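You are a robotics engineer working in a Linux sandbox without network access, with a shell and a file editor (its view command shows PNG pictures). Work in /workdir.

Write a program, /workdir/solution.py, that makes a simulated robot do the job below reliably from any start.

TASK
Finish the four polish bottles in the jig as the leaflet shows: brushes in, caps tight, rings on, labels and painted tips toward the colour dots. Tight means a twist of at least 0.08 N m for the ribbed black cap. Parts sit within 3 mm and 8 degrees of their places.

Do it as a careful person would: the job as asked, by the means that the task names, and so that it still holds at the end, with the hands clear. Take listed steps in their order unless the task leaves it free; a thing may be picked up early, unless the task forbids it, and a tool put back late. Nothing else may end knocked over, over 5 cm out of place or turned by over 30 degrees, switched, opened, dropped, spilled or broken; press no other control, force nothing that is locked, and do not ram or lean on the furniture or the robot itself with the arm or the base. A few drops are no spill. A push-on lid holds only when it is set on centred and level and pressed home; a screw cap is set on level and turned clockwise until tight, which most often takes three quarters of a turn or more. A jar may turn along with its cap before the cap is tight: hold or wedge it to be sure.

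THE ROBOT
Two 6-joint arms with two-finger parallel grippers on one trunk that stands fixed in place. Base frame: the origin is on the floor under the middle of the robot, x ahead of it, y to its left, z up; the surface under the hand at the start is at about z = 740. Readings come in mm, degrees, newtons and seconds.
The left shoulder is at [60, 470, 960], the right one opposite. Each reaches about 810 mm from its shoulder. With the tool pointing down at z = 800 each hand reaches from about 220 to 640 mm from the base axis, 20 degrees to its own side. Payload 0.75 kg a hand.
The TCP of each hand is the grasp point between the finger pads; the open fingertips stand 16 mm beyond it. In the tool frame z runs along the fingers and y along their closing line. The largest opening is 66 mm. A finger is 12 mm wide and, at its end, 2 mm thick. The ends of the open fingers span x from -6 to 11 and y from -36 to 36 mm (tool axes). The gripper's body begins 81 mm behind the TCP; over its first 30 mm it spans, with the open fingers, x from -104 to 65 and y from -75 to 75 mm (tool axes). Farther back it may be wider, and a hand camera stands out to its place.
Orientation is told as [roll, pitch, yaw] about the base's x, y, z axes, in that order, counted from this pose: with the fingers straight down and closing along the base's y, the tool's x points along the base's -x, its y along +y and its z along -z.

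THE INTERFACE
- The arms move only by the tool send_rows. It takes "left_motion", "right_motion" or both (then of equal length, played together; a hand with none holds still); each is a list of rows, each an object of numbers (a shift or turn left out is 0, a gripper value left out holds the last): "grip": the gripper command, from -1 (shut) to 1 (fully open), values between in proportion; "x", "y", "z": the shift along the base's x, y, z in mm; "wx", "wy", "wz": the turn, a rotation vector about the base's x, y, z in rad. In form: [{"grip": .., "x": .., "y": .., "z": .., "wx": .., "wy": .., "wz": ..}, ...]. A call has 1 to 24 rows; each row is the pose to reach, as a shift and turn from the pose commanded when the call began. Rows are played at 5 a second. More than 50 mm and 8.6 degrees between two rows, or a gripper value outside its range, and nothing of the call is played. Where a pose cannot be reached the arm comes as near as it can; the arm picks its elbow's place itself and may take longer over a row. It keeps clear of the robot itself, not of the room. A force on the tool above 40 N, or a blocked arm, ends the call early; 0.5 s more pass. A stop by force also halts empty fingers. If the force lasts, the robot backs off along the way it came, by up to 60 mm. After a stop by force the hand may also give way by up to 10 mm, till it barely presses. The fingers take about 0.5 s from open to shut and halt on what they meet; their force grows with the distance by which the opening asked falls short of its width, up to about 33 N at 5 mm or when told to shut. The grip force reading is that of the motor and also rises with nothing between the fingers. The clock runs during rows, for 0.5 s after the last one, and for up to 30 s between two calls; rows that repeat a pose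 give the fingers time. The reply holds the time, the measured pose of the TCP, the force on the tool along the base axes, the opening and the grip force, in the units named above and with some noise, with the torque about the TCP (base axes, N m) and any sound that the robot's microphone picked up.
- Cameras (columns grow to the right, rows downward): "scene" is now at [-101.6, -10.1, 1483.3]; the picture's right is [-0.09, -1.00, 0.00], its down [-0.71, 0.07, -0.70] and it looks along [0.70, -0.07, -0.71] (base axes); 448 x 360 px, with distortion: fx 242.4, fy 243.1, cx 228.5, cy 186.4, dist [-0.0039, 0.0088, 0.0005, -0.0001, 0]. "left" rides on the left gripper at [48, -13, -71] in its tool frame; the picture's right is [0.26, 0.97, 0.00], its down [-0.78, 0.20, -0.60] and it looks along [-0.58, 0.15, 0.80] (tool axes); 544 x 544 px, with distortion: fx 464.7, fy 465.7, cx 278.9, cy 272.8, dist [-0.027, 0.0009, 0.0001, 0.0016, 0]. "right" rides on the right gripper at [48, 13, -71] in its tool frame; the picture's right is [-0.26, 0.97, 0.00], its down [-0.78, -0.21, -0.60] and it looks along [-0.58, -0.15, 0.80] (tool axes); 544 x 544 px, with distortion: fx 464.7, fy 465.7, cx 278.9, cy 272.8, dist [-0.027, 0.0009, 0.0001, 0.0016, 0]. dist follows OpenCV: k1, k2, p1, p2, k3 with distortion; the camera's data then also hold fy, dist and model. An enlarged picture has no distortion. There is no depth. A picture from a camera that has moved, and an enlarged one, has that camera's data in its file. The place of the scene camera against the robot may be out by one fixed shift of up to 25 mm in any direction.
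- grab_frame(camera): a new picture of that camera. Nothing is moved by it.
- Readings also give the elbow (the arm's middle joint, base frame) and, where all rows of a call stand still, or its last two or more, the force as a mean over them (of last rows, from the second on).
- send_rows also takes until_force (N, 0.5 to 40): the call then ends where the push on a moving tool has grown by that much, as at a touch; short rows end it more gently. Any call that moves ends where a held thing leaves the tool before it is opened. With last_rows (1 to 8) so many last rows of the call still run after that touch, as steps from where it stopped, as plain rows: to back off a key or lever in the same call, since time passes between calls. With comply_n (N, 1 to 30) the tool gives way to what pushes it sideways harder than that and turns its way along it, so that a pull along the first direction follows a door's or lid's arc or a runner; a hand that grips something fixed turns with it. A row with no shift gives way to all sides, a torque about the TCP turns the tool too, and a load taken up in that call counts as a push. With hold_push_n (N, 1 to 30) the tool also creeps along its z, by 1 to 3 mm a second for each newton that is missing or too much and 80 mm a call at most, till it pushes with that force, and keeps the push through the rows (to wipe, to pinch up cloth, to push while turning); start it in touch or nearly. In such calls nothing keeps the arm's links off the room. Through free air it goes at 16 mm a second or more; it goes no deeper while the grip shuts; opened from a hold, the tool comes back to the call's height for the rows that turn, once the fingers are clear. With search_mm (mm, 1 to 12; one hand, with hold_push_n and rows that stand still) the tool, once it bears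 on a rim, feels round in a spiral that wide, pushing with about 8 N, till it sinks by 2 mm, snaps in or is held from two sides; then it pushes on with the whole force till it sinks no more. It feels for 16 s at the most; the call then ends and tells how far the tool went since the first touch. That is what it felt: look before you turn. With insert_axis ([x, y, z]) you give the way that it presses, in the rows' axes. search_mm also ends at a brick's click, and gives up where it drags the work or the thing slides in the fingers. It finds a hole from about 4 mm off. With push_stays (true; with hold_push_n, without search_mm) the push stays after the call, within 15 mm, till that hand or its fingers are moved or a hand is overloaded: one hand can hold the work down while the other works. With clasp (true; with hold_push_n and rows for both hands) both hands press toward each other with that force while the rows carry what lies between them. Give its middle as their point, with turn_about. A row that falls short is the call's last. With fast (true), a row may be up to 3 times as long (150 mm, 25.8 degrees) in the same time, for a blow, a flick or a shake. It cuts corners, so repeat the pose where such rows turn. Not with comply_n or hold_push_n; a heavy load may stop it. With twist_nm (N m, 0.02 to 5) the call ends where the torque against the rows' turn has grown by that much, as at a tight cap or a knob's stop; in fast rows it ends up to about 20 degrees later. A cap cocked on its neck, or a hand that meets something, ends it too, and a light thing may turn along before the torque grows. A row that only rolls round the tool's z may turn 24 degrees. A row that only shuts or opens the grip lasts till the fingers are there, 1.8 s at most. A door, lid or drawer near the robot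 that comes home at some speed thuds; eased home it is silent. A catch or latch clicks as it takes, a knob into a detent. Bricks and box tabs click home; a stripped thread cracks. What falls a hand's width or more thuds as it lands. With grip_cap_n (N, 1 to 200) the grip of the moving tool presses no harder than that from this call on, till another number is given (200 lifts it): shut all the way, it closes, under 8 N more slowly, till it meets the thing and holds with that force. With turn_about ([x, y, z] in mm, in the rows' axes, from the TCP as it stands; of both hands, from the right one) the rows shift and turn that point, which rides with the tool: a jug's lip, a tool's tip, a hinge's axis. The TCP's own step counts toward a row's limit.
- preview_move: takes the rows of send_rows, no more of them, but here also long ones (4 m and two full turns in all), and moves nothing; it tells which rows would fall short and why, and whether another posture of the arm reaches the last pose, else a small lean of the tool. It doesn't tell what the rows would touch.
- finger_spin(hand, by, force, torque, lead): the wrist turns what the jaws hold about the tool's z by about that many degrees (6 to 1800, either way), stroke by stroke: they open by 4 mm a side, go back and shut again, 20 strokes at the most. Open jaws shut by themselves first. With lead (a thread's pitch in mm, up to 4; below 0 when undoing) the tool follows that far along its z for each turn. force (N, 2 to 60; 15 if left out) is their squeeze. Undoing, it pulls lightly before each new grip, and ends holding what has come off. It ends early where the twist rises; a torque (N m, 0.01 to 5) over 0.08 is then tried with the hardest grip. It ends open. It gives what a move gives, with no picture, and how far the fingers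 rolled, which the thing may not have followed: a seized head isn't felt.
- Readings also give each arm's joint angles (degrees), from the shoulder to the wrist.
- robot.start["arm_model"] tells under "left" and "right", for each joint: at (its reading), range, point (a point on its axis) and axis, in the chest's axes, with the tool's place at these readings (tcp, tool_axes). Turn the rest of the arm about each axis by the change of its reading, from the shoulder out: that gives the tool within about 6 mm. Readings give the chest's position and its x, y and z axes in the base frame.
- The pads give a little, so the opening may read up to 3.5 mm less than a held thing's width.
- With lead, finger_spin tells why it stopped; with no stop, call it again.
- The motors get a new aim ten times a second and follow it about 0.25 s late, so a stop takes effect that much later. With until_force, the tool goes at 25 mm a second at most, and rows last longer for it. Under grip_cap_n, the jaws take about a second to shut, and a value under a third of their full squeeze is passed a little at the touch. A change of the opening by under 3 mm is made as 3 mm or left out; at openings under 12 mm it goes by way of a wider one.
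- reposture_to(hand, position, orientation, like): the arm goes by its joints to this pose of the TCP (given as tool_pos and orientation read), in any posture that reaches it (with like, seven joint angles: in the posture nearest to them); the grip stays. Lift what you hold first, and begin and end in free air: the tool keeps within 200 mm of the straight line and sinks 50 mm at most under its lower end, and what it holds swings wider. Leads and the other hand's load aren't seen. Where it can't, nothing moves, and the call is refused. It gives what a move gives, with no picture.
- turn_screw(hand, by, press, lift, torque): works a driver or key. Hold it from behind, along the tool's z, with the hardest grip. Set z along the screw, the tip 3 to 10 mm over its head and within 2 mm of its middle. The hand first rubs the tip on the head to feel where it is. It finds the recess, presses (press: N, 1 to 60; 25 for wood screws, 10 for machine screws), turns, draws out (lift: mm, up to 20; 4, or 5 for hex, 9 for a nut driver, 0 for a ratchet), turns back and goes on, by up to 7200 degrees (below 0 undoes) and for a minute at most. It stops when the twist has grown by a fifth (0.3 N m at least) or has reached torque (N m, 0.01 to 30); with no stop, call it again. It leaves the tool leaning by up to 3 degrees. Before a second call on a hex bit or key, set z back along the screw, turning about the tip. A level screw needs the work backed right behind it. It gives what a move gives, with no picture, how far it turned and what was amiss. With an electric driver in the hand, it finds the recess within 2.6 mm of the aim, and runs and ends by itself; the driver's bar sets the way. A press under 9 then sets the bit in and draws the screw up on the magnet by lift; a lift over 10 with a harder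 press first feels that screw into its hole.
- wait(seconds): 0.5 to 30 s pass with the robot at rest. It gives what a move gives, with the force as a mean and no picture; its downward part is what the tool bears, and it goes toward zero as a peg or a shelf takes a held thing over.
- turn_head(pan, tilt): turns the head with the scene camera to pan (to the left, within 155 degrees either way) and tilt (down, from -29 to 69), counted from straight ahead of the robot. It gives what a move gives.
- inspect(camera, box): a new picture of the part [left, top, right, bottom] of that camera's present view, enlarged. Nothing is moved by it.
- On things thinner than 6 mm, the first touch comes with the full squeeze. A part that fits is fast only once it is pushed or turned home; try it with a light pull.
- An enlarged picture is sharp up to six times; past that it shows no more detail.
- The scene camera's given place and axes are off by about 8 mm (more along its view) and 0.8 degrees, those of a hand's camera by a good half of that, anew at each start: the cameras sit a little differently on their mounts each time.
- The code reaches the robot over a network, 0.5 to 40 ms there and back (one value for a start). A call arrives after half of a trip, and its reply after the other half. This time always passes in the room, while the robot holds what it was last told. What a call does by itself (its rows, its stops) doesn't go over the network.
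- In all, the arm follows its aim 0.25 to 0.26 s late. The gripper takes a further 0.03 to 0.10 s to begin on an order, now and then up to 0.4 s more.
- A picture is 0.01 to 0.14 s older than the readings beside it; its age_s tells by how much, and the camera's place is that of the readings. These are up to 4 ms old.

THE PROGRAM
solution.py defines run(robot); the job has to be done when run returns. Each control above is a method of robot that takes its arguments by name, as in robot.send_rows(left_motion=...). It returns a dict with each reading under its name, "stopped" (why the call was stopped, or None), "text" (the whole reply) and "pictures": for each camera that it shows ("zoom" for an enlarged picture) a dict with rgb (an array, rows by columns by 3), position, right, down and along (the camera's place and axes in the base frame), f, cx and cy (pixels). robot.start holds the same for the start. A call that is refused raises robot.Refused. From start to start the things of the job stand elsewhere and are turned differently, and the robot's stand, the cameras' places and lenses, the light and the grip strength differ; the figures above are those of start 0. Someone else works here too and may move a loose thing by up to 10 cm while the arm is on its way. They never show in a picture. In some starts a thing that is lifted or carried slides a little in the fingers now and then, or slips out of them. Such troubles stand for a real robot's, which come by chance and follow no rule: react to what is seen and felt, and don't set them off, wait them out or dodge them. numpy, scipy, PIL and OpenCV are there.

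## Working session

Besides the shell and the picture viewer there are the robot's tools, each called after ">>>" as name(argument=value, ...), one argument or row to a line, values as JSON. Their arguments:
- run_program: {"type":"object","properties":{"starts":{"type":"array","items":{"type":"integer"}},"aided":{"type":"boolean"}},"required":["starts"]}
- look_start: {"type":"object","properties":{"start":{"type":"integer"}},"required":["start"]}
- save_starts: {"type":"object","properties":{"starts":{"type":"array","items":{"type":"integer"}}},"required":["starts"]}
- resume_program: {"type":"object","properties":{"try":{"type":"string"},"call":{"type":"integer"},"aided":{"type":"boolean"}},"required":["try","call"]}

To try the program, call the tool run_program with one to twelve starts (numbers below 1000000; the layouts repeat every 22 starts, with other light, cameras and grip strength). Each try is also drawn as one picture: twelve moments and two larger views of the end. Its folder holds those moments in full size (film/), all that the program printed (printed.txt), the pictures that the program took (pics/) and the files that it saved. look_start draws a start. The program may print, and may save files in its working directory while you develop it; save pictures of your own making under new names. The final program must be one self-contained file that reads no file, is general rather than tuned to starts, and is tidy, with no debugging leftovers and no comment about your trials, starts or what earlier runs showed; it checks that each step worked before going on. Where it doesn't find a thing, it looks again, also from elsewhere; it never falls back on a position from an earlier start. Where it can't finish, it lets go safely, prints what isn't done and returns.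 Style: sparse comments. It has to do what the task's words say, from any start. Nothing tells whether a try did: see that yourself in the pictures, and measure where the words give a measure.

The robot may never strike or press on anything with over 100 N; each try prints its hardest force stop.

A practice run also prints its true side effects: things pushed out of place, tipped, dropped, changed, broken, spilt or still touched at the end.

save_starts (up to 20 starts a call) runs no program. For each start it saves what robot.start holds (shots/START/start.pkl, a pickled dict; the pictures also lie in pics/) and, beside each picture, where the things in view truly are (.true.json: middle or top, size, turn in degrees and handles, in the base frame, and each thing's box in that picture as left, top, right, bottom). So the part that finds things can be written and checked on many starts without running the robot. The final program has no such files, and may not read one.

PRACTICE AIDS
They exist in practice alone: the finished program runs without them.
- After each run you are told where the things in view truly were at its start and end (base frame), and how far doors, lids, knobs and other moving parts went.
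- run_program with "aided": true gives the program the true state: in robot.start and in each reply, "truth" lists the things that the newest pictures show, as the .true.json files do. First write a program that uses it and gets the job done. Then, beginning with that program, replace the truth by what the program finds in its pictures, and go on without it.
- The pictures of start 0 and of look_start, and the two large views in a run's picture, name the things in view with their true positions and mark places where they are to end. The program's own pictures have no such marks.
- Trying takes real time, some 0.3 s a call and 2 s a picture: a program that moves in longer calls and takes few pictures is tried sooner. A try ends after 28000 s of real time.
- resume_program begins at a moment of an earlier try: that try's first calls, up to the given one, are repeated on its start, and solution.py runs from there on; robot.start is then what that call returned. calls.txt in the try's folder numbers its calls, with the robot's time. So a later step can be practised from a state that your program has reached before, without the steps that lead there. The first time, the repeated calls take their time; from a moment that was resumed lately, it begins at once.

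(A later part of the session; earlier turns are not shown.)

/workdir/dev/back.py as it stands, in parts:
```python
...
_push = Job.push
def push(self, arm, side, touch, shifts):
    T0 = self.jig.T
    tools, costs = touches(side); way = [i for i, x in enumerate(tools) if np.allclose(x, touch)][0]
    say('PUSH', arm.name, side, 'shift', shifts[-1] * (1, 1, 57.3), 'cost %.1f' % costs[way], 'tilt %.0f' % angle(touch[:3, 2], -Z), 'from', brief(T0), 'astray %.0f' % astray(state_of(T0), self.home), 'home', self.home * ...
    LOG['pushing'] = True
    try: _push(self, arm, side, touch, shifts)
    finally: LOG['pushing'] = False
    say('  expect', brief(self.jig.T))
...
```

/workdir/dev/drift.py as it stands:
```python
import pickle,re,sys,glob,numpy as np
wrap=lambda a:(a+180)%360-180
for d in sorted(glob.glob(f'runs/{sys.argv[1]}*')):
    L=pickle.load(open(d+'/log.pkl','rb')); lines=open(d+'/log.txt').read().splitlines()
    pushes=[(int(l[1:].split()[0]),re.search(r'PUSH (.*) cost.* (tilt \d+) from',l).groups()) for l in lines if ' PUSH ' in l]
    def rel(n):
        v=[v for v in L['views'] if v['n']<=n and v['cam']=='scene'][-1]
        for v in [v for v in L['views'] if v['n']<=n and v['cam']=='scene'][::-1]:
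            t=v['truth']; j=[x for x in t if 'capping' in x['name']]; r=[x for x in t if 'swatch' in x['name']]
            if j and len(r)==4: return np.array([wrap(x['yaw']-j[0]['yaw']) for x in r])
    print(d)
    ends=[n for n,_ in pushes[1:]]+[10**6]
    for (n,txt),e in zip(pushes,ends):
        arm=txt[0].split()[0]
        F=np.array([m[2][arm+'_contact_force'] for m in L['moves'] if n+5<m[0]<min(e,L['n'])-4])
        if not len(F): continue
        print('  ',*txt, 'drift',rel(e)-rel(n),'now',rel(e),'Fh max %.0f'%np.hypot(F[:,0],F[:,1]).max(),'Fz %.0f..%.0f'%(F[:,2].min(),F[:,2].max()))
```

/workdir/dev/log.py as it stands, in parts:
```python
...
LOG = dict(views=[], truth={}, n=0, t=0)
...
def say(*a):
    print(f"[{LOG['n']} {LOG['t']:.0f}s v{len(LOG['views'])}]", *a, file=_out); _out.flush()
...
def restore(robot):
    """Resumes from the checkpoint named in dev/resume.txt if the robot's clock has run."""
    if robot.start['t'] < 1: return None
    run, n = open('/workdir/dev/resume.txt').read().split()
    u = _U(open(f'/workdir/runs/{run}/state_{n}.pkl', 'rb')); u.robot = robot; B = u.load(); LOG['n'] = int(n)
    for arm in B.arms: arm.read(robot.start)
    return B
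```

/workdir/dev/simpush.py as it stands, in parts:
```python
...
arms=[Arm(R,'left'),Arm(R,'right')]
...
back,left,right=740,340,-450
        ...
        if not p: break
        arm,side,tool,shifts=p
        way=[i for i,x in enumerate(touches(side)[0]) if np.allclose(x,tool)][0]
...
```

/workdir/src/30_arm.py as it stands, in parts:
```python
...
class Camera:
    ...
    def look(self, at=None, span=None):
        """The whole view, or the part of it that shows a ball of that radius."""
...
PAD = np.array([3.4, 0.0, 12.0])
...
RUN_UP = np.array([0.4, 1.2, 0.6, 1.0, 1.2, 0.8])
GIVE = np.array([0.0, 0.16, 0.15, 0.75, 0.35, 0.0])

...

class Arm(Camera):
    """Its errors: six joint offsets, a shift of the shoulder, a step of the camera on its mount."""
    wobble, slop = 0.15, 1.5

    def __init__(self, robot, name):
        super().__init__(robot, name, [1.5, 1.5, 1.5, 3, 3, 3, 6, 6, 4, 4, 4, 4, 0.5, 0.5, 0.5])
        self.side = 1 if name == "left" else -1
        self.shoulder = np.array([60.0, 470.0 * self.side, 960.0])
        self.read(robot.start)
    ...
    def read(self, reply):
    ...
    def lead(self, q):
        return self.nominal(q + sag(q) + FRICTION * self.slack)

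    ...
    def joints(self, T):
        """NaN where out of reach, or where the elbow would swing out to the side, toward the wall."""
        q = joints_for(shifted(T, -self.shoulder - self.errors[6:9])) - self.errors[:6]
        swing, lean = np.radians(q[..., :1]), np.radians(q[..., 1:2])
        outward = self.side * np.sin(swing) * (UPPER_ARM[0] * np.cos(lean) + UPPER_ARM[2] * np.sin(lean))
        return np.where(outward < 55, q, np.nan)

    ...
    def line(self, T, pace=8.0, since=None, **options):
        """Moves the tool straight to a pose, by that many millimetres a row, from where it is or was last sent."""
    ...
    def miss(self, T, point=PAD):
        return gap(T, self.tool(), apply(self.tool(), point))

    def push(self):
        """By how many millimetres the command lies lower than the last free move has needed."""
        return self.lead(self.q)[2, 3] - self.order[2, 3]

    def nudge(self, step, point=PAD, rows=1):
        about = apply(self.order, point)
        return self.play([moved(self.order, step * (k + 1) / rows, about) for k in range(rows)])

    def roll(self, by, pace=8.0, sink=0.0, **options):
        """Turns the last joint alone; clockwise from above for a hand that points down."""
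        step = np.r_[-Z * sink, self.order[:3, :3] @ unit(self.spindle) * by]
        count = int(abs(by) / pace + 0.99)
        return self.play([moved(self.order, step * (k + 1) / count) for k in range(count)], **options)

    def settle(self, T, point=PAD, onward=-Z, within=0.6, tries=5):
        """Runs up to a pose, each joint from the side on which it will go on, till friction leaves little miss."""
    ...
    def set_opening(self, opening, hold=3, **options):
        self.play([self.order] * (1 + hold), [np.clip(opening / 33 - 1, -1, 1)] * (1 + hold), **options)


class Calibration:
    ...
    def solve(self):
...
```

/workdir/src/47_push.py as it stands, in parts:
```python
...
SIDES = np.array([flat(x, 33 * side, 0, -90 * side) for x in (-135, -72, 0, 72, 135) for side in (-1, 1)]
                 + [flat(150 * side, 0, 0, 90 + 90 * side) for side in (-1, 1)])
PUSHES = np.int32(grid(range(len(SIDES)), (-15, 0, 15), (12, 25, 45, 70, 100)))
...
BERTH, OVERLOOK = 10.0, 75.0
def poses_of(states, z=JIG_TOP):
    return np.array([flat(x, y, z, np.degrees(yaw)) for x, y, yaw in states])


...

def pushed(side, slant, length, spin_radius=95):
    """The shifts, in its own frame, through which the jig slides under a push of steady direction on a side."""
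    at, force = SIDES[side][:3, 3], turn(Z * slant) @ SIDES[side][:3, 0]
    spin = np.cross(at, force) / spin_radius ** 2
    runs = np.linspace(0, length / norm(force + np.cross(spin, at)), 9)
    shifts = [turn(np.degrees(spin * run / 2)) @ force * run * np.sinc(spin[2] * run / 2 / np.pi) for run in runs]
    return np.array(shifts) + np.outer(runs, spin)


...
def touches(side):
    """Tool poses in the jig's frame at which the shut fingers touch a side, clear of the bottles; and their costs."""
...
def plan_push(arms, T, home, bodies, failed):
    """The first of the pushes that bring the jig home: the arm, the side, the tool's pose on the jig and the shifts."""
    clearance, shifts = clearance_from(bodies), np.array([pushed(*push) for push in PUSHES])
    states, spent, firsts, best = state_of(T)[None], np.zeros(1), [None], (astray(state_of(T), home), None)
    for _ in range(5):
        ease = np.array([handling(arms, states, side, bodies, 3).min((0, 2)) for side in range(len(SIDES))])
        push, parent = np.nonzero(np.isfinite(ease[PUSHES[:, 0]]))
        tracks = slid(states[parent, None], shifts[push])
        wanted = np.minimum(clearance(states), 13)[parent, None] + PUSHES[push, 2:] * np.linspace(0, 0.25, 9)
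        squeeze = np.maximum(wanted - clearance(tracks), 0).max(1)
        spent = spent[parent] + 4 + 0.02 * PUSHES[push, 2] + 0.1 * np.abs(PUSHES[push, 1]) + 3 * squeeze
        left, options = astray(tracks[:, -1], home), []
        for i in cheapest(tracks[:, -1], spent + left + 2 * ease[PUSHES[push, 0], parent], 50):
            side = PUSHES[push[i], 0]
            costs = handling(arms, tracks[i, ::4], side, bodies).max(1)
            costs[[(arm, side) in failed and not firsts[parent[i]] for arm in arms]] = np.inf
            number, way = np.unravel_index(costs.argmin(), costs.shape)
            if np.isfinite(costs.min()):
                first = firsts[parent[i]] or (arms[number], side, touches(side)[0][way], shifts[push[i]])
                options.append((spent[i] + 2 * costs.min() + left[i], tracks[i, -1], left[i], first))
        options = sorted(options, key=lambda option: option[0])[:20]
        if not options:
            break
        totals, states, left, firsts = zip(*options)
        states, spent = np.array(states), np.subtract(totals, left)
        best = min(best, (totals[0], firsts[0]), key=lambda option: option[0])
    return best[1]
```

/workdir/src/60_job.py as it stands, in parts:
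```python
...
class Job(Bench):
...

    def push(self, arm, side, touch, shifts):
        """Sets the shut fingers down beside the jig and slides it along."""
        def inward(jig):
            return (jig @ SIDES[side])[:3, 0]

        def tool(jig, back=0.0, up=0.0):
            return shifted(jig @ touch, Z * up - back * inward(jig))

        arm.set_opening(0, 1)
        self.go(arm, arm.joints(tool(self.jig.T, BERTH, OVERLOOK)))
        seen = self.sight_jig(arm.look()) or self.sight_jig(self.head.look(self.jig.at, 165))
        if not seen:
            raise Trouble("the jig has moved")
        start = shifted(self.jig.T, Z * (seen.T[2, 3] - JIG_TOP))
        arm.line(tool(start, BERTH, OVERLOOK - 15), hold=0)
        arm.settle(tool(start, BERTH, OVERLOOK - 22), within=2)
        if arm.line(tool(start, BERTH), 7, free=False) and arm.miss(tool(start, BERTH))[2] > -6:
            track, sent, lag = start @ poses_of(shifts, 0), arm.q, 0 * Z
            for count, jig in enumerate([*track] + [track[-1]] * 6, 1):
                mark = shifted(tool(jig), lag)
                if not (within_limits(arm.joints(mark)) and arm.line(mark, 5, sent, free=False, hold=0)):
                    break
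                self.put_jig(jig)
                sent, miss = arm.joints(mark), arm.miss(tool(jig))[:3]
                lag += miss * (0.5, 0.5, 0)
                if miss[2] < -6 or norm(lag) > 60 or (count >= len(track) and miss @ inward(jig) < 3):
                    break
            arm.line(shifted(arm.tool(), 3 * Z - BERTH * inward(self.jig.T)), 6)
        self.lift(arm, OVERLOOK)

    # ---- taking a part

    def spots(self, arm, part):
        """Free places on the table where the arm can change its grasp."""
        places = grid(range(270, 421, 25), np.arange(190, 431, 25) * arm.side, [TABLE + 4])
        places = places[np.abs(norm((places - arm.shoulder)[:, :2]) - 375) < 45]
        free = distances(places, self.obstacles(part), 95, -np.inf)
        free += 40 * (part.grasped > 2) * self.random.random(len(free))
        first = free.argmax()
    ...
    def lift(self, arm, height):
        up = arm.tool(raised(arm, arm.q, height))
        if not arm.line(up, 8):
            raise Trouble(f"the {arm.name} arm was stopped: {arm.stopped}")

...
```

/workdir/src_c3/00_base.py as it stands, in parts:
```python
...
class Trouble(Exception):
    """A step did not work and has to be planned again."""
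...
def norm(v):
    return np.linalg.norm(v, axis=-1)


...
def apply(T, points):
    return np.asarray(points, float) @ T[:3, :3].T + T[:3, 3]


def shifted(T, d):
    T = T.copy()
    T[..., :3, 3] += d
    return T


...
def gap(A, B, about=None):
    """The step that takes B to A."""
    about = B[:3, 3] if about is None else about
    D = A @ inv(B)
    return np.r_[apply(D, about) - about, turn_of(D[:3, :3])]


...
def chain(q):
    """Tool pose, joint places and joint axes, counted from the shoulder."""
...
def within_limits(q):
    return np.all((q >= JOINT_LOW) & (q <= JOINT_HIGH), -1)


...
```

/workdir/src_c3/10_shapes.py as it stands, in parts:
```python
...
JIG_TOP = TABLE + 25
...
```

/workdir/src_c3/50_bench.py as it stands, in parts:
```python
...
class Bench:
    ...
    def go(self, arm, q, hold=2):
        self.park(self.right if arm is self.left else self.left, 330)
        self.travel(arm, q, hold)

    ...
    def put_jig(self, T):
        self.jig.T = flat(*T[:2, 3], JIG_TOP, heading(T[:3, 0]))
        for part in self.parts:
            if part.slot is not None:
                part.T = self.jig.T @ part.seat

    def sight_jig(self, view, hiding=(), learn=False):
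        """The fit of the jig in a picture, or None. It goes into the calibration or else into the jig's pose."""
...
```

```bash
cd /workdir && python3 - <<'E'
def sub(f,a,b):
    s=open(f).read(); assert s.count(a)==1,(f,a,s.count(a)); open(f,'w').write(s.replace(a,b))
import shutil
shutil.copy('src_c3/30_arm.py','src/30_arm.py')
sub('src/30_arm.py','GIVE = np.array([0.0, 0.16,','GIVE = np.array([0.75, 0.16,')
sub('src/30_arm.py','''class Arm(Camera):''','''def yielding(q):
    """For each newton on the fingertips, by how many degrees the joints give way and by how many millimetres the tips."""
    T, places, axes = chain(q)
    levers = np.cross(axes, apply(T, PAD) - places)
    turns = GIVE[:, None] * levers / 1000
    return turns, levers.T @ np.radians(turns)


class Arm(Camera):''')
sub('src/30_arm.py','''    def roll(self, by,''','''    def shove(self, poses):
        """Creeps through poses with the force that it takes, a little upward so as not to jam; tells how many it met."""
        force, last = np.zeros(2), self.q
        for count, T in enumerate(poses):
            q = self.joints(T)
            if not within_limits(q):
                return count
            self.slack, last = np.where(np.abs(q - last) > 0.02, np.sign(q - last), self.slack), q
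            turns, shifts = yielding(q)
            for _ in range(8):
                order = self.lead(q + turns @ np.r_[force, 0.15 * norm(force)])
                if norm(force) > 20 or not self.nudge(gap(order, self.order), 0 * Z, 3) or self.miss(T)[2] < -6:
                    return count
                force += 0.5 * np.linalg.solve(shifts[:2, :2], self.miss(T)[:2])
                if norm(self.miss(T)[:2]) < 3.5:
                    break
        return len(poses)

    def roll(self, by,''')
sub('src/47_push.py','''def pushed(side, slant, length, spin_radius=95):''','''def pushed(side, slant, length, count=9, spin_radius=95):''')
sub('src/47_push.py','''np.cross(spin, at)), 9)''','''np.cross(spin, at)), count)''')
sub('src/47_push.py','''(arms[number], side, touches(side)[0][way], shifts[push[i]])''','''(arms[number], *PUSHES[push[i]], touches(side)[0][way])''')
sub('src/47_push.py','''the arm, the side, the tool's pose on the jig and the shifts.''','''arm, side, slant, length and the tool's pose on the jig.''')
s=open('src/60_job.py').read()
a=s.index('    def push(self'); b=s.index('    # ---- taking a part')
s=s[:a]+'''    def push(self, arm, side, slant, length, touch):
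        """Sets the shut fingers down beside the jig and slides it along."""
        def tool(jig, back=0.0, up=0.0):
            return jig @ shifted(touch, Z * up - back * SIDES[side][:3, 0])

        arm.set_opening(0, 1)
        self.go(arm, arm.joints(tool(self.jig.T, BERTH, OVERLOOK)))
        seen = self.sight_jig(arm.look()) or self.sight_jig(self.head.look(self.jig.at, 165))
        if not seen:
            raise Trouble("the jig has moved")
        start = shifted(self.jig.T, Z * (seen.T[2, 3] - JIG_TOP))
        arm.line(tool(start, BERTH, OVERLOOK - 15), hold=0)
        arm.settle(tool(start, BERTH, OVERLOOK - 22), within=2)
        if arm.line(tool(start, BERTH), 7, free=False) and arm.miss(tool(start, BERTH))[2] > -6:
            track = start @ poses_of(pushed(side, slant, length, length // 4 + 1), 0)
            count = arm.shove([tool(start, 4), *tool(track)])
            self.put_jig(track[max(count - 2, 0)])
            arm.line(shifted(arm.tool(), 3 * Z - BERTH * (self.jig.T @ SIDES[side])[:3, 0]), 6)
        self.lift(arm, OVERLOOK)

'''+s[b:]
open('src/60_job.py','w').write(s)
sub('dev/back.py','''def push(self, arm, side, touch, shifts):
''','''def push(self, arm, side, slant, length, touch):
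    shifts = pushed(side, slant, length)
''')
sub('dev/back.py','_push(self, arm, side, touch, shifts)','_push(self, arm, side, slant, length, touch)')
open('dev/back.py','a').write('''_nudge2 = Arm.nudge
def nudge2(self, step, *a, **k):
    T0 = self.tool(); r = _nudge2(self, step, *a, **k); v = sys._getframe(1).f_locals
    if LOG.get('pushing'): say('    shove', v['count'], 'went %.1f' % norm(gap(self.tool(), T0)[:2]), 'miss', np.round(self.miss(v['T'])[:3], 1), 'force', v['force'].round(1), 'F', self.force)
    return r
Arm.nudge = nudge2
''')
sub('dev/simpush.py','arm,side,tool,shifts=p','arm,side,slant,length,tool=p; shifts=pushed(side,slant,length)')
sub('dev/log.py','''    run, n = open('/workdir/dev/resume.txt').read().split()
''','''    run, n, _ = min((l.split() for l in open('/workdir/dev/resume.txt')), key=lambda l: abs(float(l[2]) - robot.start['t']))
''')
E
python3 - <<'E'
import glob,re,pickle
out=[]
for d in sorted(glob.glob('/workdir/runs/061*')):
    lines=open(d+'/log.txt').read().splitlines()
    i=[k for k,l in enumerate(lines) if 'BEFORE' in l][0]
    l=[l for l in lines[:i] if '== advance' in l][-1]
    n=int(l[1:].split()[0]); t=l.split()[1][:-1]
    out.append(f"{d.split('/')[-1]} {n} {t}"); print(out[-1], open(d+'/calls.txt').read().splitlines()[n-1][:100])
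open('/workdir/dev/resume.txt','w').write('\n'.join(out)+'\n')
E
python3 build.py log trace back
```

```text
061_start2112 1312 2022 1312 2022.1 s inspect
061_start2115 1315 1973 1315 1972.7 s inspect
061_start2117 1359 2096 1359 2096.4 s inspect
061_start2120 1377 2111 1377 2111.1 s inspect
061_start2122 1313 2008 1313 2008.2 s inspect
061_start2125 1413 2187 1413 2186.9 s inspect
061_start2128 1275 1914 1275 1913.5 s inspect
061_start2130 1342 2106 1342 2106.3 s inspect
2769 lines
```

>>> resume_program(
  try="061_start2117",
  call=1359,
  aided=true,
)

```text
start 2117: the program ran to its end; ended at 2295 s after 140 calls; force stops 0; side effects: none; picture: runs/062_start2117/film.png
truly, at the start (base frame, mm): capping jig middle [530.0, 61.0, 752.0], turned 42.0 degrees; square pink bottle middle [493.0, 342.0, 772.0], turned 163.0 degrees; bottle brush middle [477.0, -209.0, 778.0], turned -90.0 degrees; pink swatch ring middle [585.0, 376.0, 753.0], turned -38.0 degrees; square teal bottle middle [514.0, 422.0, 754.0], turned -81.0 degrees; bottle brush middle [543.0, -209.0, 778.0], turned -90.0 degrees; teal swatch ring middle [680.0, 329.0, 753.0], turned 56.0 degrees; square purple bottle middle [485.0, 261.0, 772.0], turned -42.0 degrees; bottle brush middle [609.0, -209.0, 778.0], turned -90.0 degrees; purple swatch ring middle [641.0, 403.0, 747.0], turned -176.0 degrees; square orange bottle middle [553.0, 294.0, 772.0], turned 67.0 degrees; bottle brush middle [675.0, -209.0, 778.0], turned -90.0 degrees; orange swatch ring middle [556.0, 223.0, 749.0], turned -62.0 degrees; ribbed black cap middle [445.0, -129.0, 750.0], turned -49.0 degrees; ribbed black cap middle [518.0, -258.0, 758.0], turned 133.0 degrees; ribbed black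 cap middle [499.0, -304.0, 758.0], turned 132.0 degrees
truly, at the end (base frame, mm): capping jig middle [521.0, 60.0, 752.0], turned 42.0 degrees; square pink bottle middle [438.0, -10.0, 773.0], turned 42.0 degrees; pink swatch ring middle [445.0, -18.0, 790.0], turned 41.0 degrees; square teal bottle middle [492.0, 38.0, 773.0], turned 42.0 degrees; teal swatch ring middle [498.0, 30.0, 790.0], turned 41.0 degrees; square purple bottle middle [545.0, 86.0, 773.0], turned 42.0 degrees; purple swatch ring middle [552.0, 78.0, 790.0], turned 42.0 degrees; square orange bottle middle [598.0, 135.0, 773.0], turned 42.0 degrees; orange swatch ring middle [605.0, 127.0, 790.0], turned 42.0 degrees; ribbed black cap middle [545.0, 86.0, 803.0], turned -168.0 degrees; ribbed black cap middle [492.0, 38.0, 803.0], turned -33.0 degrees; ribbed black cap middle [438.0, -10.0, 803.0], turned -2.0 degrees; ribbed black cap middle [598.0, 135.0, 803.0], turned -124.0 degrees; black powder jar middle [446.0, -490.0, 761.0], turned -90.0 degrees; purple powder jar middle [446.0, -555.0, 761.0], turned -90.0 degrees; yellow powder jar middle [511.0, -490.0, 761.0], turned -90.0 degrees
All four bottles are finished.
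```

>>> resume_program(
  try="061_start2128",
  call=1275,
  aided=true,
)

```text
start 2128: the program ran to its end; ended at 2146 s after 178 calls; force stops 0; side effects: none; picture: runs/063_start2128/film.png
truly, at the start (base frame, mm): capping jig middle [547.0, -53.0, 752.0], turned -168.0 degrees; square pink bottle middle [606.0, 262.0, 772.0], turned -65.0 degrees; pink swatch ring middle [542.0, 348.0, 753.0], turned -90.0 degrees; square teal bottle middle [496.0, 250.0, 772.0], turned -130.0 degrees; bottle brush middle [543.0, -209.0, 778.0], turned -90.0 degrees; teal swatch ring middle [723.0, 341.0, 748.0], turned 55.0 degrees; square purple bottle middle [675.0, 272.0, 772.0], turned -90.0 degrees; bottle brush middle [609.0, -209.0, 778.0], turned -90.0 degrees; purple swatch ring middle [476.0, 348.0, 753.0], turned -90.0 degrees; square orange bottle middle [543.0, 272.0, 772.0], turned -90.0 degrees; bottle brush middle [675.0, -209.0, 778.0], turned -90.0 degrees; orange swatch ring middle [628.0, 363.0, 753.0], turned -39.0 degrees; ribbed black cap middle [418.0, -286.0, 750.0], turned 171.0 degrees; ribbed black cap middle [523.0, -376.0, 750.0], turned 90.0 degrees; ribbed black cap middle [469.0, -368.0, 750.0], turned 73.0 degrees; ribbed black cap middle [675.0, -281.0, 766.0], turned -90.0 degrees
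truly, at the end (base frame, mm): capping jig middle [548.0, -63.0, 752.0], turned -163.0 degrees; square pink bottle middle [651.0, -34.0, 773.0], turned -163.0 degrees; pink swatch ring middle [647.0, -24.0, 790.0], turned -157.0 degrees; square teal bottle middle [583.0, -55.0, 773.0], turned -163.0 degrees; teal swatch ring middle [578.0, -45.0, 790.0], turned -158.0 degrees; square purple bottle middle [514.0, -77.0, 773.0], turned -163.0 degrees; purple swatch ring middle [510.0, -67.0, 790.0], turned -164.0 degrees; square orange bottle middle [445.0, -98.0, 773.0], turned -163.0 degrees; orange swatch ring middle [442.0, -88.0, 790.0], turned -164.0 degrees; ribbed black cap middle [651.0, -34.0, 803.0], turned -19.0 degrees; ribbed black cap middle [514.0, -77.0, 803.0], turned -146.0 degrees; ribbed black cap middle [583.0, -55.0, 803.0], turned 2.0 degrees; ribbed black cap middle [445.0, -98.0, 803.0], turned 118.0 degrees; black powder jar middle [446.0, -490.0, 761.0], turned -90.0 degrees; purple powder jar middle [446.0, -555.0, 761.0], turned -90.0 degrees; yellow powder jar middle [511.0, -490.0, 761.0], turned -90.0 degrees
All four bottles are finished.
```

```bash
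cd /workdir; ls runs | tail -3; python3 dev/drift.py 062;  python3 dev/drift.py 063
```

```text
061_start2130
062_start2117
063_start2128
runs/062_start2117
   left 7 shift [  3.37 -41.31 -20.66] tilt 24 drift [-2.  0. -1.  0.] now [-1.  0.  0.  0.] Fh max 17 Fz 2..12
   left 9 shift [ 1.58 -7.8  -7.02] tilt 24 drift [ 0.  0. -1.  0.] now [-1.  0. -1.  0.] Fh max 19 Fz 3..10
   right 10 shift [100.   0.   0.] tilt 12 drift [0. 0. 0. 0.] now [-1.  0. -1.  0.] Fh max 26 Fz -1..12
   right 10 shift [70.  0.  0.] tilt 12 drift [ 0. -1.  1.  0.] now [-1. -1.  0.  0.] Fh max 24 Fz -3..8
runs/063_start2128
   left 4 shift [-21.13  96.84  -5.38] tilt 24 drift [ 2.  2. -3. -3.] now [ 2.  3. -3. -1.] Fh max 22 Fz -5..5
   right 11 shift [-70.   0.   0.] tilt 12 drift [1. 1. 2. 0.] now [ 3.  4. -1. -1.] Fh max 25 Fz 2..9
   left 2 shift [ 15.33  60.07 -28.64] tilt 36 drift [ 3.  2.  0. -1.] now [ 6.  6. -1. -2.] Fh max 25 Fz 3..5
   right 11 shift [-45.   0.   0.] tilt 12 drift [ 0. -1.  0.  1.] now [ 6.  5. -1. -1.] Fh max 24 Fz -5..9
```

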